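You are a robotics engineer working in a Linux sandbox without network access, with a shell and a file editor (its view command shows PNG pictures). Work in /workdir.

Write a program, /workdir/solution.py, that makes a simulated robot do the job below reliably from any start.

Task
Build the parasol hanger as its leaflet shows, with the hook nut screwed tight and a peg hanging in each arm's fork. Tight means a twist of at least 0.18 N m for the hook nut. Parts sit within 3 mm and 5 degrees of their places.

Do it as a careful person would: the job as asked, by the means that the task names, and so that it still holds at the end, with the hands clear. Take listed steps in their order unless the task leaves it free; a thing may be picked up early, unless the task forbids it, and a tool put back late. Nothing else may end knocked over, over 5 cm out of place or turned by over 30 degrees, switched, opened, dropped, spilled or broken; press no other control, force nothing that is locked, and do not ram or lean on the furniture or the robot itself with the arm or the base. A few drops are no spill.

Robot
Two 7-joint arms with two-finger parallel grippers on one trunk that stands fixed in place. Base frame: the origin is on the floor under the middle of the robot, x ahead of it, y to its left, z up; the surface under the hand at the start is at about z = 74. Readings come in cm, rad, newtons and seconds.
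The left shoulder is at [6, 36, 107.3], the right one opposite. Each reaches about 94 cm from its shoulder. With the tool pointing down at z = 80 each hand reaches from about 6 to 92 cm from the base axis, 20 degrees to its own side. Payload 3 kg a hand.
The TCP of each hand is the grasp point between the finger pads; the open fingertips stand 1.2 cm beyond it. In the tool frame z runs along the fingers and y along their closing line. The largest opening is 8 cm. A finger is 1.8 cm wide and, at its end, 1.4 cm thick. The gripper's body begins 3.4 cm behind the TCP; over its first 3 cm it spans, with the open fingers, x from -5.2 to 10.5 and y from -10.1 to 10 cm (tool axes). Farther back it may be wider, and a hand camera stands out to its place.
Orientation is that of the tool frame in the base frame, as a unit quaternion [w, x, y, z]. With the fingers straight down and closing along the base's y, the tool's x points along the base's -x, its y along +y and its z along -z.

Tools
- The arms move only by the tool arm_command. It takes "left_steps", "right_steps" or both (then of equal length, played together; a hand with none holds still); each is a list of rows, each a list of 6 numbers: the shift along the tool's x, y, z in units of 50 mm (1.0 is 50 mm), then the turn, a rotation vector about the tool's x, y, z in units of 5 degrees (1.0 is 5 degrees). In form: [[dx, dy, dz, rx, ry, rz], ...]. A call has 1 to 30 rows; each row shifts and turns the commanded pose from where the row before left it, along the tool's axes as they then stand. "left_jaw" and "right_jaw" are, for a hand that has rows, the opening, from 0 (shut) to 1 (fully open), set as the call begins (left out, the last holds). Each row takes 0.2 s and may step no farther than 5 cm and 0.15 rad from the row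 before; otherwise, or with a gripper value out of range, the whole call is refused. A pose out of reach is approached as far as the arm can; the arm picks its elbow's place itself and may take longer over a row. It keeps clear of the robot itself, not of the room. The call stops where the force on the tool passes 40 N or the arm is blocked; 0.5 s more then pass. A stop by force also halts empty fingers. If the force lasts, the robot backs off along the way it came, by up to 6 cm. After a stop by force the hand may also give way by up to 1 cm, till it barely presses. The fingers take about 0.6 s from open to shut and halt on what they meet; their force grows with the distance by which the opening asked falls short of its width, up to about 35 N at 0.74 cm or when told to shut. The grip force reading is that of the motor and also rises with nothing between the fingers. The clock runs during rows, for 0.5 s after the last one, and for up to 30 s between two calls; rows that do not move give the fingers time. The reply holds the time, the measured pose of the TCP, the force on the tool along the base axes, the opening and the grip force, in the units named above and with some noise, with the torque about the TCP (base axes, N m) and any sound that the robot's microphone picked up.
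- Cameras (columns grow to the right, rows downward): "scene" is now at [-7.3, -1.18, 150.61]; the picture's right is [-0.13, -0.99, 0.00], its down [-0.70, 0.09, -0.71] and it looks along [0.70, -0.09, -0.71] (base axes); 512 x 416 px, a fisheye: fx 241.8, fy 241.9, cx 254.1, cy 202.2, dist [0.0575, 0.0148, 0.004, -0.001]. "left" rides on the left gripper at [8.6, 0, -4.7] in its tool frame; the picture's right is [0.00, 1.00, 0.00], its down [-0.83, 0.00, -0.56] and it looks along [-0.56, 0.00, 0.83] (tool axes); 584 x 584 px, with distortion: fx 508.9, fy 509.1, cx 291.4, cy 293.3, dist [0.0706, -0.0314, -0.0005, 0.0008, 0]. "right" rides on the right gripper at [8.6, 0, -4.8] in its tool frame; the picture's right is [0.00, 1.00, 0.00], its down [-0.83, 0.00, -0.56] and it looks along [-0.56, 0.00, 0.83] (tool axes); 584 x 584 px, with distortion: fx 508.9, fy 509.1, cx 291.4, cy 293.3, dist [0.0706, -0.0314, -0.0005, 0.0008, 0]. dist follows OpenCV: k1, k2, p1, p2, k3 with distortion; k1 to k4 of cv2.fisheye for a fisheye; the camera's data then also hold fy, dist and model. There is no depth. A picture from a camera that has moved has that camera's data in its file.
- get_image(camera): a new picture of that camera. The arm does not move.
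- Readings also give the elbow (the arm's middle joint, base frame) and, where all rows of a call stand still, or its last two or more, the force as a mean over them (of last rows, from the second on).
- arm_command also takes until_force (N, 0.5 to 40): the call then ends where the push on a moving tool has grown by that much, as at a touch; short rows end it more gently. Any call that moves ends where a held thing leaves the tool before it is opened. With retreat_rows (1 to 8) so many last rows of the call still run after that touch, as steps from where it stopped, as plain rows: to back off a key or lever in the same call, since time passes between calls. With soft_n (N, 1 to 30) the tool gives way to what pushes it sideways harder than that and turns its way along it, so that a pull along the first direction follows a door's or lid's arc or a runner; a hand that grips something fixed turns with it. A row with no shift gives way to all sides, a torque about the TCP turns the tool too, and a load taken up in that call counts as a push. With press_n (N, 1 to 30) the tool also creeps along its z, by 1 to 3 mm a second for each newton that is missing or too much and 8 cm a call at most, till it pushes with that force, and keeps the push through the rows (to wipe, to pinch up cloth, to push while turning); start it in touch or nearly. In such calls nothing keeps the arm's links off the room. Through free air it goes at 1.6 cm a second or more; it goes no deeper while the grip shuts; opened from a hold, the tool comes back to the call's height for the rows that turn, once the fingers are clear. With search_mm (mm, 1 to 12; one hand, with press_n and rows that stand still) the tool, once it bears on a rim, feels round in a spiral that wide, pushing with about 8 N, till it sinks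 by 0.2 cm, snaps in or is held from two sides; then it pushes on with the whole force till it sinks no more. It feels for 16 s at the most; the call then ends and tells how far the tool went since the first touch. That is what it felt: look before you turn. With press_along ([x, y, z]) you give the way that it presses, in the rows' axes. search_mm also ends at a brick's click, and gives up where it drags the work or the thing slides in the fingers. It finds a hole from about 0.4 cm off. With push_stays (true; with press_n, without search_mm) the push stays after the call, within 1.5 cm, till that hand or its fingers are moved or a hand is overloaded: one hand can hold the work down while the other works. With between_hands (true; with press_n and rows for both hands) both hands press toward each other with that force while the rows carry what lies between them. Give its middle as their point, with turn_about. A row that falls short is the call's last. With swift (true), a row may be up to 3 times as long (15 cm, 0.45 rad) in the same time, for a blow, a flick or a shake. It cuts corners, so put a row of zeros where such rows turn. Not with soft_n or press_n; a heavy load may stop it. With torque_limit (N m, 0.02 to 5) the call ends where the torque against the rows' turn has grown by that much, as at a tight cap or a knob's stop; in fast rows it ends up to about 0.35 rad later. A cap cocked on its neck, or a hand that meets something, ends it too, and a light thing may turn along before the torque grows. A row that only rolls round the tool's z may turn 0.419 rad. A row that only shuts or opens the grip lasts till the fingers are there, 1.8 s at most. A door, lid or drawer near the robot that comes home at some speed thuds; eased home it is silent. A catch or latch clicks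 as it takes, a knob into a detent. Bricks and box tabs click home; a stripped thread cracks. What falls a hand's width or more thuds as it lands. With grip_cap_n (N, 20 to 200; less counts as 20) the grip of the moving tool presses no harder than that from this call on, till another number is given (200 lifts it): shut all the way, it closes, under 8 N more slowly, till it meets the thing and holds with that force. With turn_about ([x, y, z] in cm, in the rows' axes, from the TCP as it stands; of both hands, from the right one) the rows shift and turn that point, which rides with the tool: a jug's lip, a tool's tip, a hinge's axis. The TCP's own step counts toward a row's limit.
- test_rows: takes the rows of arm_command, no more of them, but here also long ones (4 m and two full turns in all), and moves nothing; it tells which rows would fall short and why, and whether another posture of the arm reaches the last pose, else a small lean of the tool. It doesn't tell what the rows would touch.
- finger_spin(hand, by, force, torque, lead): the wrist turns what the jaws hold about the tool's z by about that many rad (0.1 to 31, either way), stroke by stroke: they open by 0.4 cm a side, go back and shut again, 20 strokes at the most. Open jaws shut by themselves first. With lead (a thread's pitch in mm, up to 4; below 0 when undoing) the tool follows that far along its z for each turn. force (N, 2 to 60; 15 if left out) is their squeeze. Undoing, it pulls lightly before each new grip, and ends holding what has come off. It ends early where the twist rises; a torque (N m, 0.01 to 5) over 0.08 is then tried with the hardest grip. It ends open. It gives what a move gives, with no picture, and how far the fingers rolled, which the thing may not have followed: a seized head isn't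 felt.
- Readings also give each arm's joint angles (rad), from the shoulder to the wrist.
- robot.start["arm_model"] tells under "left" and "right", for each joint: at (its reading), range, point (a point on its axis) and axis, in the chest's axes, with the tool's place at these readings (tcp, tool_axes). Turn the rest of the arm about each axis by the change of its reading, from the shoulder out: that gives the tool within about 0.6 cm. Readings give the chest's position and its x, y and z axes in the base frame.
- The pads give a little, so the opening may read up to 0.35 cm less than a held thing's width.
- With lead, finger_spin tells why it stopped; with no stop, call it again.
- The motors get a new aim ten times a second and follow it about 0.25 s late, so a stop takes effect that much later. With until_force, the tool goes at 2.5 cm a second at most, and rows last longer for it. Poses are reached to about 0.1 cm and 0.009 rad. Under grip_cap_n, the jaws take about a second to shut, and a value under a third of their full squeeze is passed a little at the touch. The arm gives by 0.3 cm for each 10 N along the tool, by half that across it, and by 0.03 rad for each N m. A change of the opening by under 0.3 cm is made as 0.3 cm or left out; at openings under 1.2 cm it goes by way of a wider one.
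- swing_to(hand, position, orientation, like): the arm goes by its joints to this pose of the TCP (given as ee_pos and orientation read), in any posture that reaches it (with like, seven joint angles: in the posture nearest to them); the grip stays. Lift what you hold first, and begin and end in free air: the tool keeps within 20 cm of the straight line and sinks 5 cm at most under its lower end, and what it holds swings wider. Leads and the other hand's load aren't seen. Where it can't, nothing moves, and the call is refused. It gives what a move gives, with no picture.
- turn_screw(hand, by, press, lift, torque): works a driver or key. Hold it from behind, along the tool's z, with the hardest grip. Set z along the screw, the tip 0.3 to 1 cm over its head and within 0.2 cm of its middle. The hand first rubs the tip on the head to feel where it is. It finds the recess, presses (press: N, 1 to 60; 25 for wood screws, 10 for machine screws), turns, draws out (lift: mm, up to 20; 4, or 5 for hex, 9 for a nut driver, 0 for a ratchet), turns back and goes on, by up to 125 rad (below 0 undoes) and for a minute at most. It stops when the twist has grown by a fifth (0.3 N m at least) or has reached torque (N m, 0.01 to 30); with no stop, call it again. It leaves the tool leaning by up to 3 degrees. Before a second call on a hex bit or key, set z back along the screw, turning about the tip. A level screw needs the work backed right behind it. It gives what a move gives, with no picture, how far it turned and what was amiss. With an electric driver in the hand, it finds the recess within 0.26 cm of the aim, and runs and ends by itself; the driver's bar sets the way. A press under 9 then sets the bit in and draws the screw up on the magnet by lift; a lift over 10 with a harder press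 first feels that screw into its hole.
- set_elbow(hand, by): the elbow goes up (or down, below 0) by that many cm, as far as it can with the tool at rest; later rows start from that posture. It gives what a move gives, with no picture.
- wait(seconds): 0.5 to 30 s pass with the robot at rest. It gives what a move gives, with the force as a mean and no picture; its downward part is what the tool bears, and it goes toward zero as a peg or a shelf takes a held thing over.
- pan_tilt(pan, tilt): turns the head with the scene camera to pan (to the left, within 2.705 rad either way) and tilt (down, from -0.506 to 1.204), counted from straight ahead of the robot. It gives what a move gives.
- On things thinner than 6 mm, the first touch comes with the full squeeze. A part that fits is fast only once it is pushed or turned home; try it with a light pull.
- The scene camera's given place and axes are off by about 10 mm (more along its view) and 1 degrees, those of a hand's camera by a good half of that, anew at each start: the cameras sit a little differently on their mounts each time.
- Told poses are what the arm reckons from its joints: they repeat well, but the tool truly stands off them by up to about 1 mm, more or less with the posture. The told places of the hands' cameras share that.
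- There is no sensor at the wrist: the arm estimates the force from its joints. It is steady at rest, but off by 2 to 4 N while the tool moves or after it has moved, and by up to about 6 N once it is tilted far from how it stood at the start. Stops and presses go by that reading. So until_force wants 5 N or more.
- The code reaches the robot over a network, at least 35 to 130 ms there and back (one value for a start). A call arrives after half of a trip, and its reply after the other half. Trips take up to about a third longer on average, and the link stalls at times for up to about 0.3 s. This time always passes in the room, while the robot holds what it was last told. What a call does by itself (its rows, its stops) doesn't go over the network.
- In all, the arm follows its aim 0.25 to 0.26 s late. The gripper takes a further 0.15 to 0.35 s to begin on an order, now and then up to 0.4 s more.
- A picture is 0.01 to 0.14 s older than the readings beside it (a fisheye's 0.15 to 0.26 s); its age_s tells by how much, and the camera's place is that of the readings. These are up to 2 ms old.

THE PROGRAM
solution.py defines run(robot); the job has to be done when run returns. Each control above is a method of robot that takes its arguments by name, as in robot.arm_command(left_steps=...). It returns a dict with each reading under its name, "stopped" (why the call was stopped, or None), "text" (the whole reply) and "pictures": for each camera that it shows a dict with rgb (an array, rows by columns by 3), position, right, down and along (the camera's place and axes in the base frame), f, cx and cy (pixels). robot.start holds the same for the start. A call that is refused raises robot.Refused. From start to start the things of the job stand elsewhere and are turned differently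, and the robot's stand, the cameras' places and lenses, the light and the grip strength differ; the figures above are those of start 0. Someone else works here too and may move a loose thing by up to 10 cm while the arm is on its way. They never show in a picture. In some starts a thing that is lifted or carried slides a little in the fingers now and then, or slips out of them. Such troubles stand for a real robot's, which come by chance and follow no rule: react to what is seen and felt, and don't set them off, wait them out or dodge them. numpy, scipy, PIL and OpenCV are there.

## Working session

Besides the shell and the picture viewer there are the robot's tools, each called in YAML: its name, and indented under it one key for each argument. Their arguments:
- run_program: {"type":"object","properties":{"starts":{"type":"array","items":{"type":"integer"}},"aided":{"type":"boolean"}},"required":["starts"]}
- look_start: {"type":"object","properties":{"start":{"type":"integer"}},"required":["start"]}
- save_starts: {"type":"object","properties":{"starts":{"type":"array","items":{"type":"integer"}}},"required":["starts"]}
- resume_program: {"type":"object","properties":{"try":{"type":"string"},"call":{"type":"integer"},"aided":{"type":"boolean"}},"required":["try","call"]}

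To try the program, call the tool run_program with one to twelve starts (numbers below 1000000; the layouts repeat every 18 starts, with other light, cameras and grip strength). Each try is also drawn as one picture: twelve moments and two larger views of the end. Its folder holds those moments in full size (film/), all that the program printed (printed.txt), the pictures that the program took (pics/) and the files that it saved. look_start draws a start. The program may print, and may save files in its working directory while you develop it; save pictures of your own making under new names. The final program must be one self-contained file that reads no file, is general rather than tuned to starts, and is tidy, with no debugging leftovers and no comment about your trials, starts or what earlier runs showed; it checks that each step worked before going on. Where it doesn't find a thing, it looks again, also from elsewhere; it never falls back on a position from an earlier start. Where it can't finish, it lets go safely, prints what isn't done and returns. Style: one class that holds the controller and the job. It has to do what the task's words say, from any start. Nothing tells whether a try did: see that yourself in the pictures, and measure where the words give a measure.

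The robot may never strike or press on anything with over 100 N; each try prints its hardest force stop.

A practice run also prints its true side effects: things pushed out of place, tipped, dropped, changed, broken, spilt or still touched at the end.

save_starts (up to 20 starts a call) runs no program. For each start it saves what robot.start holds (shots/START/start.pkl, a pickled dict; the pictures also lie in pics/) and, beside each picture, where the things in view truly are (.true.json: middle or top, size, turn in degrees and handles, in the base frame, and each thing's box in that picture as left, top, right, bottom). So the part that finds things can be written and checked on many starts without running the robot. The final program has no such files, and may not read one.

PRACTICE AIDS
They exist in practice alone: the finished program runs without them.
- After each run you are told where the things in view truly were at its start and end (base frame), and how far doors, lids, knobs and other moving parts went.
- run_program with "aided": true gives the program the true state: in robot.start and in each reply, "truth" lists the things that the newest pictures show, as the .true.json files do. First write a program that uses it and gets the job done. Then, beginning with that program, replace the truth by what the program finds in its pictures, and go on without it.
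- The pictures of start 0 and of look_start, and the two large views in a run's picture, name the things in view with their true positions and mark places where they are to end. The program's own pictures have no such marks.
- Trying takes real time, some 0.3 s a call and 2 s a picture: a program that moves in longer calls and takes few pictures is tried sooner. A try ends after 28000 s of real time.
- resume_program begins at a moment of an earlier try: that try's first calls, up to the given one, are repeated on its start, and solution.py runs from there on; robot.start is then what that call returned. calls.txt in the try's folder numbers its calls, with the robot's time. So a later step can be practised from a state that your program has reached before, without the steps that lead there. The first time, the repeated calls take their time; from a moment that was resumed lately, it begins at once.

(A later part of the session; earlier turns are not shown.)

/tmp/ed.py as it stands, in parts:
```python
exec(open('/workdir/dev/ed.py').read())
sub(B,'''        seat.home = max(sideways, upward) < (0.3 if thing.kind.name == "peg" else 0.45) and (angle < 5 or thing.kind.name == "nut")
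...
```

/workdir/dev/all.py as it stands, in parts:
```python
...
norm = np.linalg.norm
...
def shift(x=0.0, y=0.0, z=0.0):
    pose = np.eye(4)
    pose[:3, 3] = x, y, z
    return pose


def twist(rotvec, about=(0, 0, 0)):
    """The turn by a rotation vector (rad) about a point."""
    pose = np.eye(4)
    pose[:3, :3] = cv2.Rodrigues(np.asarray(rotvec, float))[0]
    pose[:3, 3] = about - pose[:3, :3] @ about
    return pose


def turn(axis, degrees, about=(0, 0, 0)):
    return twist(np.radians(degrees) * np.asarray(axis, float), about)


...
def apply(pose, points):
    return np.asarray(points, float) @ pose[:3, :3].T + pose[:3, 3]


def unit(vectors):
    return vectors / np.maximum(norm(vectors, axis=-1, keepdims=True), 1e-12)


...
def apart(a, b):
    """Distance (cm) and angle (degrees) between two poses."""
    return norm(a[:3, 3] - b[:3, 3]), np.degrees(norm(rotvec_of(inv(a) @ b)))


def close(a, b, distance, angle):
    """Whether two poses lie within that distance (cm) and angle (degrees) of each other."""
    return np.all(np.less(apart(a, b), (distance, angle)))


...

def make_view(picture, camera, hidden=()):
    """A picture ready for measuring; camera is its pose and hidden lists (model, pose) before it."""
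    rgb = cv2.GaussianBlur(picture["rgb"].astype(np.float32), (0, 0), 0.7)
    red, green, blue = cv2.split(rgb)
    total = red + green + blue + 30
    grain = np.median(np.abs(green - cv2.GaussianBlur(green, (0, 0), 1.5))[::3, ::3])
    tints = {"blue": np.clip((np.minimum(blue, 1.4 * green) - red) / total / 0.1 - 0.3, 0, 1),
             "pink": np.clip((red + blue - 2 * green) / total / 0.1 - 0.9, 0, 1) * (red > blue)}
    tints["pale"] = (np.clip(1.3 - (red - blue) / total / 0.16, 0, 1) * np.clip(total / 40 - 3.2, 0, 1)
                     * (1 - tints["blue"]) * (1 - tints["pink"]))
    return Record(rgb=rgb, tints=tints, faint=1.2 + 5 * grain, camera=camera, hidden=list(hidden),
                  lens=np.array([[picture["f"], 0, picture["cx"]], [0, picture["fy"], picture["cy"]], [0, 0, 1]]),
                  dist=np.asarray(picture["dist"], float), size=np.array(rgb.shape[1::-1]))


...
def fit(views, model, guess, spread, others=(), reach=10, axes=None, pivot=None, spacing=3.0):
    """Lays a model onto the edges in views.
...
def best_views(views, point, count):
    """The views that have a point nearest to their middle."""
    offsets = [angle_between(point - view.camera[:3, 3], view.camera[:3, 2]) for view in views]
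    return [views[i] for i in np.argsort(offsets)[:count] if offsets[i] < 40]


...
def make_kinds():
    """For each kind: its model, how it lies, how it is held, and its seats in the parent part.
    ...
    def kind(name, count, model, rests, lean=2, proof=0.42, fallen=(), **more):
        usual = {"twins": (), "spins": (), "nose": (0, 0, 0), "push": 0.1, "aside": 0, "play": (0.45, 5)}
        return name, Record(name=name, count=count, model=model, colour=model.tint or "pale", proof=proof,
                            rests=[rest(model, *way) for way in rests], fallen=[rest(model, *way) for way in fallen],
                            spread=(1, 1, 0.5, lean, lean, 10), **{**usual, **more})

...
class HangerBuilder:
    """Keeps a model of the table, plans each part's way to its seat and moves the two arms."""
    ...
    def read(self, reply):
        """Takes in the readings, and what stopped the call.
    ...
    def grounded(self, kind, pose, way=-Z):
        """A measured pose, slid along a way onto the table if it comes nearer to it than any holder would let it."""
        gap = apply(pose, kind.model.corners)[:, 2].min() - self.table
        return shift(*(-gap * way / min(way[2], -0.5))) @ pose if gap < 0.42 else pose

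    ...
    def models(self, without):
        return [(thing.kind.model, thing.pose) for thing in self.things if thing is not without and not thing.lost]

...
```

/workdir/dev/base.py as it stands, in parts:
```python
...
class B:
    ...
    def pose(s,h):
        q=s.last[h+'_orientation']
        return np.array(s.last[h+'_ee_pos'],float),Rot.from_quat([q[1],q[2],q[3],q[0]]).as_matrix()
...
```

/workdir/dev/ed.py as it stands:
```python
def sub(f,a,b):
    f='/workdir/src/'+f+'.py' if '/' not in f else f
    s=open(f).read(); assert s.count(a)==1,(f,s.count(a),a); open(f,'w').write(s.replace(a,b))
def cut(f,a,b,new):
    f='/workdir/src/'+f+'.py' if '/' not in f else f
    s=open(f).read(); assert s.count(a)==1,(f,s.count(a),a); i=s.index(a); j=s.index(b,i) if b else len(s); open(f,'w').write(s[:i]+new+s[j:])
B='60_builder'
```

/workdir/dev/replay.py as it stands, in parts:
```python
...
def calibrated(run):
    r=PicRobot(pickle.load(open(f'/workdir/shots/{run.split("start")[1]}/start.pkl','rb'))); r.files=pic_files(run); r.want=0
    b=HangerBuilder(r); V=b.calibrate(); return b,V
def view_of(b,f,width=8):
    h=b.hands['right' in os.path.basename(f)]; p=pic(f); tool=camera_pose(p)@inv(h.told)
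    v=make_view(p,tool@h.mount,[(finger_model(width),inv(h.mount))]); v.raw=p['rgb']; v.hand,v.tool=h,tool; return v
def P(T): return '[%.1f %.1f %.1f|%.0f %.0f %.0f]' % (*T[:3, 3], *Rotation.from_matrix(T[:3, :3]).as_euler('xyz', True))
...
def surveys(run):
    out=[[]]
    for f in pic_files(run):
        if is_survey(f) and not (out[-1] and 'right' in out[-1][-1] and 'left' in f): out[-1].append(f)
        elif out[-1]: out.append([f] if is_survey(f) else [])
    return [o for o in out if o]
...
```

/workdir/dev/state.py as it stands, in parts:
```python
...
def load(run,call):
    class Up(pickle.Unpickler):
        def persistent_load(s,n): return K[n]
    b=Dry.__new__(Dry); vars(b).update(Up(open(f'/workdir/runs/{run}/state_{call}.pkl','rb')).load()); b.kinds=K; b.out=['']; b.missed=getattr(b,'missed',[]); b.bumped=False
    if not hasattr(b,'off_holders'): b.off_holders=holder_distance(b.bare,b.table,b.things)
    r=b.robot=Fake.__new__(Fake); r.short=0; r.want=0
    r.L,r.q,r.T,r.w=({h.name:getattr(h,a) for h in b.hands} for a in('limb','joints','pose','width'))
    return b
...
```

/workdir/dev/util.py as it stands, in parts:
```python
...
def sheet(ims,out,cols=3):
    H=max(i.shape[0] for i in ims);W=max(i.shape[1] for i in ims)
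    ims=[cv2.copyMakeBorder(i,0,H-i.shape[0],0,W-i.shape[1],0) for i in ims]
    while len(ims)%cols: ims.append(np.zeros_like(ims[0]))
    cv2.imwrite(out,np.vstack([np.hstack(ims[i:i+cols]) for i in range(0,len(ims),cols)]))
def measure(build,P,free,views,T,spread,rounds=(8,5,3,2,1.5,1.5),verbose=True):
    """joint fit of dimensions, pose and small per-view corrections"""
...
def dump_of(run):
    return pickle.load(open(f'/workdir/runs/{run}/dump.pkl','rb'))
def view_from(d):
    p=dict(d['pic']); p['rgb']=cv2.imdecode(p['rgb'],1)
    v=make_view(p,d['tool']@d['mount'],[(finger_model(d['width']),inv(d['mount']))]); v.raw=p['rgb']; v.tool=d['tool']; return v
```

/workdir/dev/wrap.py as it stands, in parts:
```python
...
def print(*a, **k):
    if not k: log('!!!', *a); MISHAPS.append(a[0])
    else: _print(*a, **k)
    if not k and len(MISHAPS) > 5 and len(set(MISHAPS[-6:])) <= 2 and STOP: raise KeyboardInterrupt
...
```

View /workdir/v/a.png

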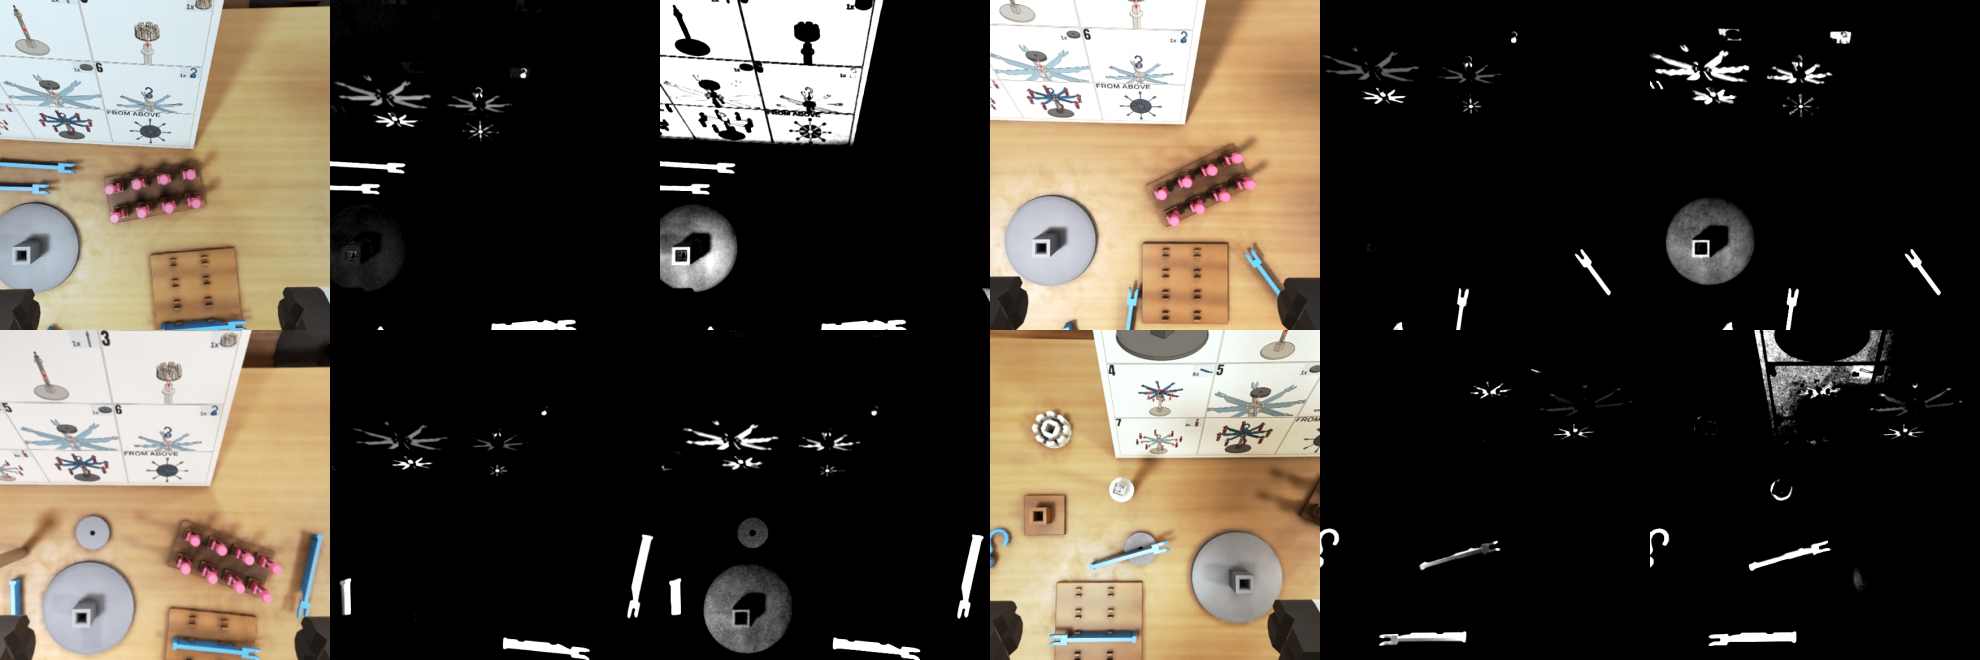

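```bash
cd /workdir; cat > /tmp/e.py <<'EOF'
exec(open('dev/ed.py').read())
sub('30_vision','''def make_view(picture''','''def blue_tint(red, green, blue, total):
    """How blue each pixel is. A highlight pales the colour, so a faint one counts in a patch that has a strong one."""
    strong = np.clip((np.minimum(blue, 1.4 * green) - red) / total / 0.1 - 0.3, 0, 1)
    faint = np.clip(np.minimum(blue - red, 1.5 * (green - red)) / (825 - total) / 0.1, strong, 1)
    patch = cv2.connectedComponents(np.uint8(faint > 0.1))[1]
    share = np.bincount(patch.ravel(), strong.ravel()) / np.maximum(np.bincount(patch.ravel()), 1)
    return np.where(share[patch] > 0.2, faint, strong)


def make_view(picture''')
sub('30_vision','''{"blue": np.clip((np.minimum(blue, 1.4 * green) - red) / total / 0.1 - 0.3, 0, 1),''','''{"blue": blue_tint(red, green, blue, total),''')
EOF
python /tmp/e.py; export OMP_NUM_THREADS=1 OPENBLAS_NUM_THREADS=1; cat > /tmp/a.py <<'EOF'
exec(open('/workdir/dev/replay.py').read())
b,V=calibrated('031_start207')
k=b.kinds['arm']; S=surveys('031_start207'); T=shift(39.4,27.8,b.table)@turn(Z,118)
for s in [S[0]]+S[4:8]:
    W=[view_of(b,f) for f in s]; r=fit(best_views(W,apply(T,k.model.middle),4),k.model,T,k.spread,reach=6); print(s[0][-14:],P(r.pose),r.support,r.count,[round(fit([v],k.model,T,k.spread).support,2) for v in best_views(W,apply(T,k.model.middle),4)])
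ims=[]
for f in S[0][:5]+[S[0][7]]:
    v=view_of(b,f); ims+=[cv2.resize(x,(330,330),interpolation=cv2.INTER_AREA) for x in (cv2.imread(f),np.uint8(np.dstack([v.tints['blue']*255]*3)))]
sheet(ims,'v/a.png',4); print(v.tints['blue'].dtype)
EOF
time python /tmp/a.py
```

```text
0.9285879135131836
s/011_left.png [39.5 27.8 73.7|6 -2 118] 0.5173344 507 [np.float32(0.87), np.float32(0.8), np.float32(0.8)]
s/738_left.png [39.5 27.9 73.7|6 -4 118] 0.49941632 487 [np.float32(0.86), np.float32(0.78), np.float32(0.81)]
s/782_left.png [39.7 27.9 73.7|3 -2 119] 0.5851453 345 [np.float32(0.84), np.float32(0.82), np.float32(0.83), 0.0]
s/826_left.png [39.2 27.8 73.6|14 -3 118] 0.32135415 487 [np.float32(0.79), np.float32(0.16), np.float32(0.75)]
s/870_left.png [39.6 27.8 73.9|0 -0 118] 0.64574796 574 [np.float32(0.87), np.float32(0.86), np.float32(0.79), 0.0]
float32
real	0m11.989s
user	0m11.195s
sys	0m0.623s
```

View /workdir/v/a.png

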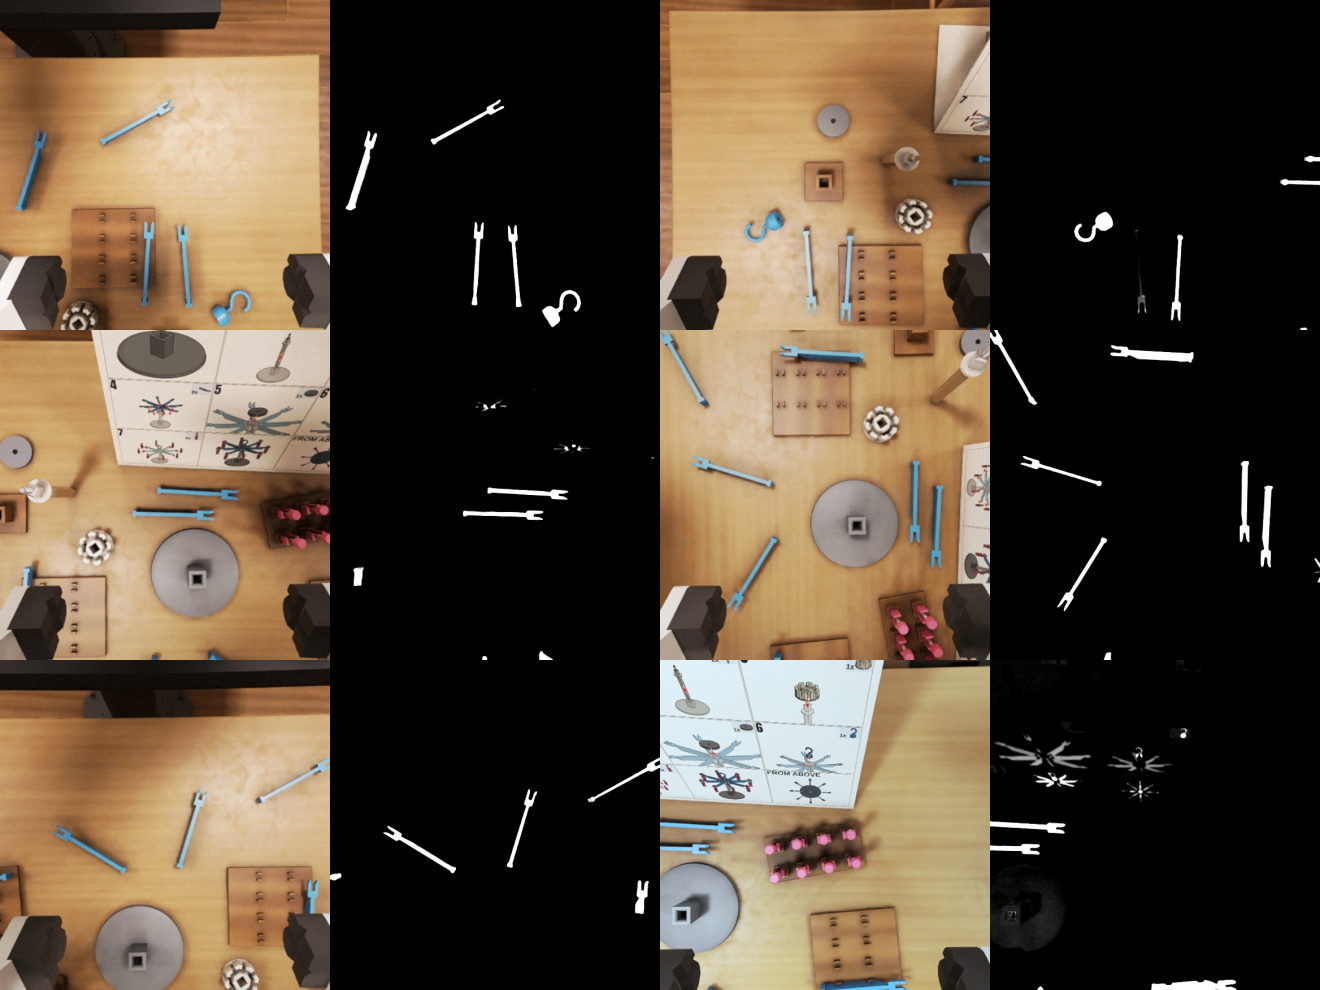

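```bash
cd /workdir; sed -i 's/share\[patch\] > 0.2, faint/share[patch] > 0.12, faint/' src/30_vision.py; export OMP_NUM_THREADS=1 OPENBLAS_NUM_THREADS=1; cat > dev/sup.py <<'EOF'
"""joint and separate supports of the things found in a run's first survey"""
exec(open('/workdir/dev/state.py').read())
for run in A:
    try: d=dump_of(run)
    except Exception: continue
    calls=sorted(int(f.split('_')[-1][:-4]) for f in glob.glob(f'/workdir/runs/{run}/state_*.pkl'))
    if len(calls)<2 or calls[0]>1: continue
    b=load(run,calls[1]); M={h.name:h.mount for h in b.hands}
    V=[view_from({**v,'mount':M[v['hand']]}) for v in d['views'][:14] if v['width']>7]; del d; out={}
    for t in b.things:
        if t.kind.name=='leaflet': continue
        W=best_views(V,apply(t.pose,t.kind.model.middle),4); o=b.models(t)
        r=fit(W,t.kind.model,t.pose,t.kind.spread,o,reach=4); s=[fit([w],t.kind.model,r.pose,(.15,.15,.15,.5,.5,.5),o,reach=4) for w in W]
        out.setdefault(t.kind.name,[]).append((r.support,np.average([x.support for x in s],weights=[x.count+1e-9 for x in s])))
    print(run,len(b.things),' '.join('%s %.2f/%.2f'%(k,*min(v)) for k,v in out.items()),flush=True)
EOF
R=$(ls runs | grep -E '^0(24|25|26|29|30)_start'); A=$(echo "$R" | awk 'NR%2'); B=$(echo "$R" | awk 'NR%2==0'); time (python dev/sup.py $A > /tmp/s1 2>&1 & python dev/sup.py $B > /tmp/s2 2>&1; wait); cat /tmp/s1 /tmp/s2
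```

```text
1.0991895198822021
024_start38 22 foot 0.83/0.87 arm 0.59/0.78 nut 0.83/0.87 peg 0.44/0.53 disc 0.83/0.85 hub 0.69/0.69 post 0.66/0.67
024_start40 22 foot 0.82/0.83 arm 0.76/0.77 nut 0.77/0.79 peg 0.38/0.40 disc 0.80/0.83 hub 0.68/0.70 post 0.76/0.77
024_start43 22 foot 0.87/0.87 arm 0.63/0.84 nut 0.79/0.80 peg 0.35/0.43 disc 0.85/0.86 hub 0.62/0.62 post 0.69/0.70
024_start46 22 foot 0.78/0.75 arm 0.74/0.73 nut 0.82/0.85 peg 0.38/0.42 disc 0.76/0.77 hub 0.58/0.59 post 0.59/0.60
025_start55 22 foot 0.81/0.82 arm 0.53/0.76 nut 0.89/0.89 peg 0.32/0.41 disc 0.81/0.88 hub 0.69/0.71 post 0.77/0.77
025_start59 22 foot 0.77/0.79 arm 0.74/0.76 nut 0.62/0.60 peg 0.40/0.42 disc 0.83/0.86 hub 0.65/0.65 post 0.60/0.60
025_start65 22 foot 0.74/0.78 arm 0.54/0.79 nut 0.75/0.76 peg 0.35/0.41 disc 0.73/0.82 hub 0.55/0.61 post 0.55/0.64
025_start68 22 foot 0.83/0.84 arm 0.78/0.80 nut 0.85/0.85 peg 0.43/0.46 disc 0.84/0.85 hub 0.67/0.68 post 0.67/0.70
026_start70 22 foot 0.85/0.86 arm 0.81/0.81 nut 0.71/0.72 peg 0.49/0.54 disc 0.88/0.87 hub 0.65/0.65 post 0.67/0.67
026_start74 22 foot 0.85/0.87 arm 0.74/0.77 nut 0.81/0.86 peg 0.42/0.44 disc 0.92/0.94 hub 0.69/0.71 post 0.75/0.78
026_start85 22 foot 0.78/0.78 arm 0.40/0.73 nut 0.71/0.84 peg 0.38/0.46 disc 0.75/0.77 hub 0.56/0.58 post 0.60/0.64
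026_start88 22 foot 0.77/0.87 arm 0.70/0.81 nut 0.62/0.78 peg 0.33/0.42 disc 0.77/0.87 hub 0.61/0.60 post 0.60/0.72
029_start106 22 foot 0.70/0.80 arm 0.55/0.73 nut 0.59/0.77 peg 0.43/0.43 disc 0.71/0.81 hub 0.53/0.58 post 0.52/0.69
029_start81 22 foot 0.73/0.78 arm 0.66/0.75 nut 0.78/0.79 peg 0.41/0.46 disc 0.81/0.81 hub 0.61/0.63 post 0.59/0.61
029_start84 22 foot 0.77/0.79 arm 0.66/0.71 nut 0.64/0.82 peg 0.40/0.42 disc 0.62/0.91 hub 0.63/0.66 post 0.64/0.69
029_start93 22 foot 0.85/0.87 arm 0.61/0.81 nut 0.70/0.76 peg 0.50/0.51 disc 0.86/0.87 hub 0.51/0.63 post 0.67/0.68
030_start112 22 foot 0.86/0.87 arm 0.64/0.67 nut 0.77/0.79 peg 0.35/0.34 disc 0.76/0.80 hub 0.64/0.68 post 0.75/0.77
030_start116 22 foot 0.86/0.87 arm 0.77/0.88 nut 0.74/0.78 peg 0.45/0.49 disc 0.78/0.80 hub 0.68/0.69 post 0.75/0.74
030_start120 22 foot 0.84/0.84 arm 0.59/0.58 nut 0.71/0.86 peg 0.41/0.44 disc 0.69/0.87 hub 0.60/0.65 post 0.65/0.65
030_start124 22 foot 0.75/0.82 arm 0.71/0.81 nut 0.66/0.72 peg 0.45/0.53 disc 0.74/0.82 hub 0.64/0.64 post 0.57/0.65
1.196850061416626
024_start39 22 foot 0.88/0.88 arm 0.41/0.46 nut 0.61/0.76 peg 0.41/0.47 disc 0.81/0.85 hub 0.63/0.68 post 0.68/0.70
024_start42 22 foot 0.81/0.84 arm 0.52/0.79 nut 0.76/0.79 peg 0.45/0.50 disc 0.63/0.87 hub 0.50/0.63 post 0.45/0.56
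024_start44 22 foot 0.84/0.87 arm 0.66/0.86 nut 0.73/0.80 peg 0.46/0.50 disc 0.70/0.87 hub 0.66/0.70 post 0.67/0.71
024_start48 22 foot 0.84/0.83 arm 0.74/0.75 nut 0.82/0.84 peg 0.45/0.46 disc 0.81/0.83 hub 0.65/0.65 post 0.62/0.62
025_start56 22 foot 0.87/0.88 arm 0.77/0.78 nut 0.79/0.87 peg 0.46/0.54 disc 0.85/0.88 hub 0.69/0.72 post 0.73/0.73
025_start63 21 foot 0.83/0.86 arm 0.50/0.51 nut 0.81/0.83 peg 0.36/0.45 disc 0.87/0.90 hub 0.66/0.67 post 0.66/0.68
025_start67 22 foot 0.83/0.84 arm 0.53/0.81 nut 0.84/0.89 peg 0.42/0.44 disc 0.75/0.95 hub 0.45/0.53 post 0.57/0.74
025_start69 22 foot 0.79/0.89 arm 0.06/0.35 nut 0.47/0.66 peg 0.37/0.49 disc 0.81/0.86 hub 0.68/0.69 post 0.74/0.78
026_start73 22 foot 0.77/0.89 arm 0.69/0.89 nut 0.89/0.88 peg 0.46/0.53 disc 0.73/0.94 hub 0.72/0.72 post 0.72/0.72
026_start77 22 foot 0.85/0.91 arm 0.74/0.75 nut 0.70/0.73 peg 0.48/0.47 disc 0.88/0.93 hub 0.69/0.69 post 0.65/0.68
026_start87 22 foot 0.73/0.86 arm 0.65/0.86 nut 0.55/0.81 peg 0.38/0.47 disc 0.73/0.87 hub 0.62/0.66 post 0.61/0.72
026_start91 22 foot 0.80/0.88 arm 0.74/0.75 nut 0.89/0.89 peg 0.49/0.53 disc 0.81/0.91 hub 0.71/0.73 post 0.68/0.75
029_start72 22 foot 0.86/0.88 arm 0.44/0.80 nut 0.84/0.86 peg 0.36/0.45 disc 0.86/0.88 hub 0.66/0.66 post 0.72/0.73
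029_start82 22 foot 0.87/0.88 arm 0.50/0.49 nut 0.70/0.80 peg 0.34/0.42 disc 0.76/0.87 hub 0.71/0.71 post 0.75/0.76
029_start92 22 foot 0.85/0.88 arm 0.60/0.72 nut 0.76/0.87 peg 0.41/0.48 disc 0.81/0.91 hub 0.66/0.70 post 0.73/0.74
029_start97 22 foot 0.80/0.86 arm 0.59/0.82 nut 0.83/0.82 peg 0.35/0.36 disc 0.87/0.87 hub 0.66/0.64 post 0.73/0.74
030_start114 22 foot 0.85/0.85 arm 0.58/0.81 nut 0.80/0.84 peg 0.44/0.50 disc 0.76/0.89 hub 0.60/0.70 post 0.61/0.65
030_start119 22 foot 0.79/0.89 arm 0.57/0.79 nut 0.79/0.78 peg 0.48/0.48 disc 0.77/0.89 hub 0.67/0.64 post 0.72/0.73
030_start122 22 foot 0.72/0.81 arm 0.75/0.75 nut 0.83/0.86 peg 0.42/0.45 disc 0.72/0.82 hub 0.64/0.66 post 0.71/0.75
030_start125 22 foot 0.85/0.87 arm 0.58/0.77 nut 0.79/0.82 peg 0.41/0.45 disc 0.95/0.95 hub 0.67/0.72 post 0.63/0.74
real	1m57.518s
user	3m44.793s
sys	0m3.012s
```

```bash
cd /workdir; export OMP_NUM_THREADS=1 OPENBLAS_NUM_THREADS=1; cat > dev/lev.py <<'EOF'
"""free against level fits in the close looks before a grasp"""
exec(open('/workdir/dev/util.py').read()); K=make_kinds()
NAMES={'parasol post':'post','parasol hub':'hub','locking disc':'disc','parasol arm':'arm','hanging peg':'peg','hook nut':'nut'}
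b=HangerBuilder.__new__(HangerBuilder); b.table=74.05
def levelled(kind, pose):
    up = max((way.pose[2, :3] for way in kind.rests + kind.fallen), key=lambda up: up @ pose[2, :3])
    return twist(np.cross(pose[:3, :3] @ up, Z), apply(pose, kind.model.middle)) @ pose
for run in sys.argv[1:]:
    d=dump_of(run); n=0
    for f in d['fits']:
        k=K[f['kind']]; pick=not f['held'] and tuple(f['spread'])==k.spread
        if not pick or k.name not in('arm','nut') or apply(f['before'],k.model.corners)[:,2].min()>77.5: continue
        dv=d['views'][f['views'][0]]; v=view_from(dv); o=[(K[n],T) for n,T in f['others']]; b.things=[Record(kind=a,pose=T,lost=False) for a,T in o]; n+=1
        r=b.measure(Record(kind=k,pose=f['before']),v,k.spread,k.twins)
        off=apart(r.pose,levelled(k,r.pose))[1]
        if off<3 and close(r.pose,f['before'],1.5,10) and close(r.pose,f['pose'],.15,3): continue
        L=[fit([v],k.model,levelled(k,T),(1,1,.5,.5,.5,10),b.models(None),reach=14) for T in (f['before'],r.pose)]
        tr=[t['centre'] for t in dv['truth'] or [] if NAMES.get(t['name'])==k.name]
        def err(T):
            m=apply(T,k.model.middle); m=apply(b.grounded(k,T,unit(m-v.camera[:3,3])),k.model.middle)
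            e=min((norm(m[:2]-c[:2]) for c in np.array(tr)),default=9); return '%.2f'%e if e<3 else '-'
        print(run[9:],f['call'],k.name,'z%.1f'%(apply(r.pose,k.model.corners)[:,2].min()-74),'old %.2f d%.0f'%(f['support'],apart(r.pose,f['pose'])[1]),'free off%.0f turn%.0f m%.1f e%s'%(off,apart(r.pose,f['before'])[1],r.merit,err(r.pose)),*['| lev m%.1f e%s'%(l.merit,err(l.pose)) for l in L],flush=True)
    print(run,n)
EOF
R=$(ls runs | grep -E '^0(26|29|30)_start'); A=$(echo "$R" | awk 'NR%2'); B=$(echo "$R" | awk 'NR%2==0'); time (python dev/lev.py $A > /tmp/s1 2>&1 & python dev/lev.py $B > /tmp/s2 2>&1; wait); cat /tmp/s1 /tmp/s2 | grep -v '^0[23][069]_'; cat /tmp/s1 /tmp/s2 | grep '^0[23][069]_' | awk '{s+=$2} END {print s}'
```

```text
70 391 arm z0.1 old 0.90 d0 free off11 turn1 m12.3 e0.10 | lev m5.2 e0.13 | lev m5.1 e0.13
70 504 nut z0.1 old 0.70 d0 free off19 turn5 m8.1 e0.18 | lev m2.1 e0.20 | lev m2.1 e0.20
70 597 nut z0.1 old 0.64 d0 free off9 turn3 m7.8 e0.11 | lev m3.5 e0.09 | lev m3.5 e0.09
74 66 arm z0.1 old 0.86 d0 free off3 turn2 m12.7 e0.20 | lev m11.2 e0.15 | lev m11.2 e0.15
74 91 nut z0.1 old 0.76 d0 free off17 turn1 m9.6 e0.27 | lev m3.0 e0.24 | lev m2.9 e0.24
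74 157 arm z0.3 old 0.91 d0 free off4 turn2 m13.8 e0.07 | lev m13.2 e0.05 | lev m13.1 e0.05
74 228 arm z0.9 old 0.89 d0 free off3 turn3 m13.2 e0.11 | lev m11.2 e0.08 | lev m11.2 e0.08
74 279 arm z0.1 old 0.67 d0 free off3 turn1 m11.8 e0.13 | lev m10.2 e0.09 | lev m10.2 e0.09
74 387 arm z0.1 old 0.95 d0 free off5 turn1 m12.5 e0.18 | lev m11.4 e0.27 | lev m11.4 e0.27
74 449 arm z0.1 old 0.88 d0 free off5 turn2 m12.8 e0.17 | lev m9.5 e0.12 | lev m9.5 e0.12
74 503 arm z0.1 old 0.77 d0 free off5 turn2 m12.8 e0.18 | lev m11.0 e0.12 | lev m11.0 e0.12
74 556 arm z0.1 old 0.75 d0 free off6 turn3 m12.3 e0.16 | lev m9.8 e0.10 | lev m9.7 e0.10
74 610 arm z0.2 old 0.93 d0 free off5 turn0 m13.4 e0.11 | lev m10.9 e0.14 | lev m10.9 e0.14
74 662 arm z0.1 old 0.67 d0 free off7 turn1 m11.3 e0.06 | lev m7.8 e0.13 | lev m7.8 e0.13
74 715 arm z-1.7 old 0.64 d16 free off14 turn18 m5.2 e0.44 | lev m8.6 e0.08 | lev m8.1 e0.08
85 137 nut z0.1 old 0.71 d0 free off19 turn1 m8.8 e- | lev m2.3 e- | lev m2.4 e-
85 192 nut z0.0 old 0.56 d0 free off14 turn5 m6.8 e- | lev m3.9 e- | lev m4.1 e-
85 198 nut z0.1 old 0.57 d0 free off19 turn6 m6.6 e- | lev m2.0 e- | lev m2.0 e-
85 574 arm z0.2 old 0.59 d0 free off6 turn4 m9.8 e0.07 | lev m9.5 e0.07 | lev m9.5 e0.07
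85 633 nut z0.1 old 0.49 d0 free off9 turn5 m5.2 e0.10 | lev m1.7 e0.11 | lev m1.6 e0.11
88 462 arm z0.2 old 0.90 d0 free off12 turn1 m12.5 e0.20 | lev m5.5 e0.10 | lev m5.4 e0.12
88 490 arm z-0.1 old 0.00 d0 free off3 turn1 m-4.0 e- | lev m-4.6 e- | lev m-4.6 e-
88 541 nut z0.3 old 0.75 d0 free off20 turn5 m8.4 e0.38 | lev m3.2 e0.40 | lev m3.1 e0.40
88 548 nut z0.3 old 0.76 d0 free off19 turn0 m8.9 e0.42 | lev m2.6 e0.43 | lev m2.5 e0.43
88 639 nut z-0.8 old 0.48 d2 free off51 turn5 m4.1 e0.70 | lev m-3.0 e0.55 | lev m2.7 e0.10
106 184 arm z0.6 old 0.73 d0 free off6 turn6 m8.8 e0.27 | lev m6.0 e0.20 | lev m7.8 e0.48
81 351 arm z0.3 old 0.76 d1 free off3 turn8 m10.4 e0.17 | lev m9.5 e0.21 | lev m11.9 e0.15
81 513 arm z0.1 old 0.53 d1 free off4 turn11 m7.4 e0.05 | lev m7.9 e0.11 | lev m7.9 e0.11
81 579 nut z0.1 old 0.64 d0 free off19 turn3 m7.8 e0.06 | lev m2.0 e0.10 | lev m1.9 e0.12
84 82 arm z0.1 old 0.78 d0 free off6 turn1 m13.0 e0.02 | lev m6.8 e0.00 | lev m7.1 e0.00
84 107 arm z0.1 old 0.70 d0 free off6 turn3 m10.4 e0.07 | lev m5.7 e0.53 | lev m5.7 e0.53
84 370 arm z0.2 old 0.67 d0 free off3 turn2 m10.4 e0.11 | lev m10.2 e0.06 | lev m10.2 e0.06
84 576 nut z0.1 old 0.68 d0 free off19 turn10 m8.7 e0.09 | lev m4.1 e0.10 | lev m4.1 e0.09
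84 583 nut z0.1 old 0.80 d0 free off18 turn1 m11.1 e0.10 | lev m1.6 e0.04 | lev m2.1 e0.05
84 608 nut z0.1 old 0.70 d0 free off10 turn2 m9.1 e0.04 | lev m4.3 e0.02 | lev m4.3 e0.03
93 89 arm z0.2 old 0.70 d0 free off7 turn3 m8.5 e0.19 | lev m8.1 e0.14 | lev m8.1 e0.14
93 134 nut z0.1 old 0.74 d0 free off20 turn1 m9.7 e0.09 | lev m4.2 e0.15 | lev m4.3 e0.15
93 181 arm z0.9 old 0.85 d0 free off4 turn3 m8.4 e0.30 | lev m8.3 e0.24 | lev m8.3 e0.25
112 69 arm z0.2 old 0.80 d0 free off1 turn10 m12.9 e0.03 | lev m12.3 e0.02 | lev m12.3 e0.02
112 117 nut z0.1 old 0.65 d0 free off18 turn1 m8.2 e0.25 | lev m7.7 e0.27 | lev m7.7 e0.27
112 156 arm z0.1 old 0.89 d0 free off8 turn1 m12.0 e0.08 | lev m8.8 e0.29 | lev m8.8 e0.29
112 397 arm z0.3 old 0.35 d0 free off2 turn1 m1.6 e- | lev m-3.7 e- | lev m1.6 e-
116 118 arm z0.2 old 0.83 d0 free off5 turn2 m12.3 e0.06 | lev m13.0 e0.02 | lev m13.1 e0.02
116 509 nut z0.1 old 0.66 d0 free off18 turn4 m8.2 e- | lev m2.4 e- | lev m2.4 e-
120 139 arm z0.1 old 0.81 d0 free off7 turn0 m12.2 e0.08 | lev m7.5 e0.06 | lev m7.4 e0.06
120 160 arm z0.2 old 0.56 d0 free off6 turn6 m10.6 e0.05 | lev m6.1 e0.09 | lev m7.8 e0.04
120 371 arm z0.2 old 0.58 d0 free off3 turn0 m10.6 e0.16 | lev m8.7 e0.14 | lev m8.7 e0.14
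120 542 nut z-0.0 old 0.64 d0 free off18 turn6 m7.8 e0.14 | lev m2.2 e0.17 | lev m2.3 e0.17
124 225 nut z0.1 old 0.80 d0 free off19 turn10 m9.2 e0.26 | lev m2.3 e0.29 | lev m2.7 e0.29
124 554 arm z0.1 old 0.91 d0 free off11 turn0 m12.4 e0.20 | lev m4.7 e0.09 | lev m5.1 e0.09
124 642 nut z0.0 old 0.72 d0 free off9 turn2 m9.2 e0.19 | lev m4.7 e0.15 | lev m4.7 e0.15
73 211 arm z0.0 old 0.75 d0 free off5 turn0 m12.6 e0.10 | lev m8.6 e0.26 | lev m9.0 e0.05
73 264 arm z0.1 old 0.96 d0 free off6 turn1 m13.6 e0.18 | lev m8.3 e0.24 | lev m9.1 e0.15
73 460 nut z-0.1 old 0.84 d0 free off19 turn4 m11.1 e- | lev m8.6 e- | lev m8.7 e-
77 438 arm z0.5 old 0.97 d0 free off4 turn2 m13.3 e0.10 | lev m12.4 e0.09 | lev m12.4 e0.10
77 536 arm z0.4 old 0.97 d0 free off3 turn1 m13.7 e0.08 | lev m12.9 e0.10 | lev m12.9 e0.10
77 590 arm z0.2 old 0.85 d0 free off6 turn3 m13.2 e0.17 | lev m10.0 e0.18 | lev m10.0 e0.18
77 614 arm z0.2 old 0.91 d0 free off4 turn3 m13.6 e0.17 | lev m12.5 e0.20 | lev m12.5 e0.20
87 69 arm z0.6 old 0.70 d0 free off6 turn179 m9.6 e0.12 | lev m10.2 e0.18 | lev m6.1 e0.57
87 114 arm z0.2 old 0.94 d0 free off1 turn178 m13.9 e0.23 | lev m9.5 e0.22 | lev m13.9 e0.23
87 168 nut z0.2 old 0.77 d0 free off19 turn1 m10.1 e- | lev m3.5 e- | lev m2.4 e-
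91 114 nut z0.0 old 0.76 d0 free off19 turn4 m9.8 e- | lev m7.9 e- | lev m8.1 e-
91 257 arm z0.1 old 0.90 d0 free off5 turn0 m12.7 e0.06 | lev m9.4 e0.04 | lev m9.4 e0.04
91 310 arm z0.1 old 0.93 d0 free off6 turn1 m13.3 e0.22 | lev m7.9 e0.24 | lev m6.8 e0.26
91 339 arm z0.1 old 0.79 d0 free off8 turn173 m10.0 e0.11 | lev m7.6 e0.41 | lev m4.9 e0.50
91 435 arm z0.2 old 0.00 d0 free off7 turn2 m-4.5 e- | lev m-5.4 e- | lev m-5.6 e-
72 143 arm z0.3 old 0.85 d0 free off8 turn1 m11.6 e0.04 | lev m8.0 e0.07 | lev m8.0 e0.07
72 357 arm z0.3 old 0.66 d0 free off10 turn2 m13.5 e- | lev m5.6 e- | lev m4.6 e-
72 388 arm z0.1 old 0.84 d0 free off3 turn4 m11.4 e0.09 | lev m9.4 e0.08 | lev m9.4 e0.08
72 553 nut z-0.0 old 0.60 d0 free off17 turn21 m7.3 e0.19 | lev m2.2 e0.28 | lev m2.7 e0.28
72 559 nut z0.2 old 0.85 d0 free off18 turn1 m11.1 e0.04 | lev m9.0 e0.04 | lev m8.9 e0.04
72 658 nut z0.2 old 0.71 d0 free off9 turn2 m9.3 e0.19 | lev m3.7 e0.19 | lev m3.6 e0.19
82 105 nut z0.2 old 0.65 d0 free off19 turn2 m8.6 e0.19 | lev m2.8 e0.20 | lev m3.2 e0.20
82 123 arm z0.1 old 0.93 d0 free off4 turn2 m12.8 e0.09 | lev m11.7 e0.14 | lev m11.7 e0.14
82 273 arm z0.0 old 0.45 d3 free off10 turn179 m4.3 e1.62 | lev m2.8 e0.11 | lev m3.7 e2.28
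82 310 arm z0.2 old 0.41 d0 free off6 turn1 m12.6 e0.12 | lev m8.5 e0.12 | lev m8.5 e0.13
82 493 arm z0.2 old 0.91 d0 free off8 turn1 m11.6 e0.14 | lev m6.3 e0.21 | lev m7.2 e0.32
82 552 nut z0.0 old 0.73 d0 free off10 turn1 m9.4 e- | lev m5.0 e- | lev m5.1 e-
92 86 arm z0.1 old 0.78 d0 free off5 turn5 m10.3 e0.35 | lev m9.5 e0.30 | lev m9.4 e0.30
92 128 nut z-0.1 old 0.71 d0 free off18 turn3 m9.1 e0.14 | lev m2.5 e0.19 | lev m3.0 e0.20
92 152 arm z-0.1 old 0.89 d0 free off5 turn3 m12.6 e0.24 | lev m11.0 e0.22 | lev m11.0 e0.22
92 507 arm z0.1 old 0.71 d1 free off5 turn4 m11.7 e0.09 | lev m10.4 e0.03 | lev m10.3 e0.03
92 528 arm z0.1 old 0.94 d0 free off6 turn3 m12.8 e0.27 | lev m10.7 e0.22 | lev m10.8 e0.23
92 603 nut z0.1 old 0.58 d0 free off18 turn4 m6.9 e0.13 | lev m2.2 e0.10 | lev m2.4 e0.10
97 86 nut z0.0 old 0.74 d0 free off18 turn2 m9.8 e- | lev m2.8 e- | lev m2.9 e-
97 153 arm z-0.0 old 0.69 d0 free off6 turn6 m8.2 e0.12 | lev m8.6 e0.19 | lev m8.5 e0.19
97 177 arm z-0.1 old 0.71 d0 free off11 turn11 m9.0 e0.11 | lev m9.0 e0.16 | lev m9.0 e0.16
97 182 arm z0.1 old 0.69 d0 free off1 turn10 m8.9 e0.23 | lev m8.2 e0.20 | lev m8.3 e0.21
97 245 arm z0.2 old 0.92 d0 free off8 turn1 m11.9 e0.12 | lev m8.8 e0.16 | lev m8.8 e0.16
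97 511 arm z0.1 old 0.97 d0 free off5 turn2 m13.2 e0.16 | lev m12.3 e0.20 | lev m12.3 e0.20
97 569 arm z0.2 old 0.92 d0 free off5 turn6 m12.7 e0.21 | lev m10.9 e0.25 | lev m10.9 e0.25
97 574 arm z0.1 old 0.96 d0 free off5 turn2 m13.0 e0.11 | lev m12.2 e0.17 | lev m12.2 e0.17
114 87 nut z0.0 old 0.64 d0 free off17 turn2 m8.1 e- | lev m3.3 e- | lev m3.4 e-
119 287 arm z0.1 old 0.93 d0 free off6 turn1 m13.0 e0.17 | lev m9.0 e0.17 | lev m9.1 e0.17
119 325 arm z0.2 old 0.93 d0 free off8 turn0 m13.5 e0.17 | lev m5.6 e0.20 | lev m5.6 e0.20
119 482 nut z0.0 old 0.76 d0 free off18 turn3 m10.2 e- | lev m2.8 e- | lev m2.7 e-
122 351 arm z0.1 old 0.87 d0 free off3 turn2 m12.4 e0.20 | lev m12.6 e0.16 | lev m12.6 e0.16
122 384 arm z0.4 old 0.81 d0 free off4 turn1 m12.0 e0.27 | lev m8.6 e0.20 | lev m9.0 e0.41
122 502 nut z0.2 old 0.58 d0 free off21 turn4 m6.3 e0.10 | lev m6.3 e0.10 | lev m6.5 e0.11
122 564 nut z0.1 old 0.70 d0 free off4 turn4 m9.0 e0.10 | lev m7.1 e0.09 | lev m7.1 e0.10
125 153 nut z0.1 old 0.73 d0 free off18 turn2 m10.0 e- | lev m4.1 e- | lev m4.1 e-
125 484 nut z0.1 old 0.68 d0 free off18 turn1 m8.5 e- | lev m3.5 e- | lev m3.6 e-
340
real	1m51.104s
user	3m31.700s
sys	0m1.349s
```

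```bash
cd /workdir; export OMP_NUM_THREADS=1 OPENBLAS_NUM_THREADS=1; grep -h STOCK runs/0{25,26,29,30}_*/log.txt | grep -o 'nut\[[^]]*\]' | awk -F'|' '{print $2}' | tr -d ']' | awk '($1>60||$1<-60){printf "%.0f/%.0f ",$1,$2}'; echo; grep -h 'measure arm' runs/0{26,29,30}_*/log.txt | grep -o -- '-> fit\[[^]]*\]' | tr -d ']' | awk -F'|' '{print $2}' | awk '($1>60&&$1<120)||($1<-60&&$1>-120){printf "%.0f/%.0f ",$1,$2}'
```

```text
-99/-6 -100/8 -101/1 -101/-9 -98/-6 -101/4 -100/-10 -100/-11 -99/-11 -100/-12 -100/-11 -100/-12 -99/-10 -99/-10 -99/-9 -99/-8 -101/-11 -101/-10 -102/3 -101/1 -100/-11 -100/-11 -98/-5 -99/-3 -99/-7 -101/1 -100/-8 -100/-11 -98/-5 -100/-7 -100/-9 -100/-4 -97/-6 -100/-10 -100/-12 -101/-5 -101/-10 -98/-2 -99/-8 -100/-8 -98/-2 -98/-5 -100/-11 -100/11 -101/-1 -99/-11 -100/-11 -99/-9 -100/-12 -102/-1 -100/-6 -100/-1 -100/-8 -100/-6 -100/-12 -99/-10 -100/-11 -99/-9 -99/-9 -99/-8 -99/-9 -100/-5 -100/-4 -100/-11 -100/-9 -98/-2 -101/-1 -100/-0 -100/-10 
-90/-1 -89/-1 -90/-2 90/-3 90/-3 88/-3 89/-1 87/-2 92/-1 90/0 91/1 88/3 88/-0 90/-3 91/-3 -89/1 90/-0 89/-0 89/-3 -88/5 -90/-1 -90/-3 -89/-1 -90/-3 
```

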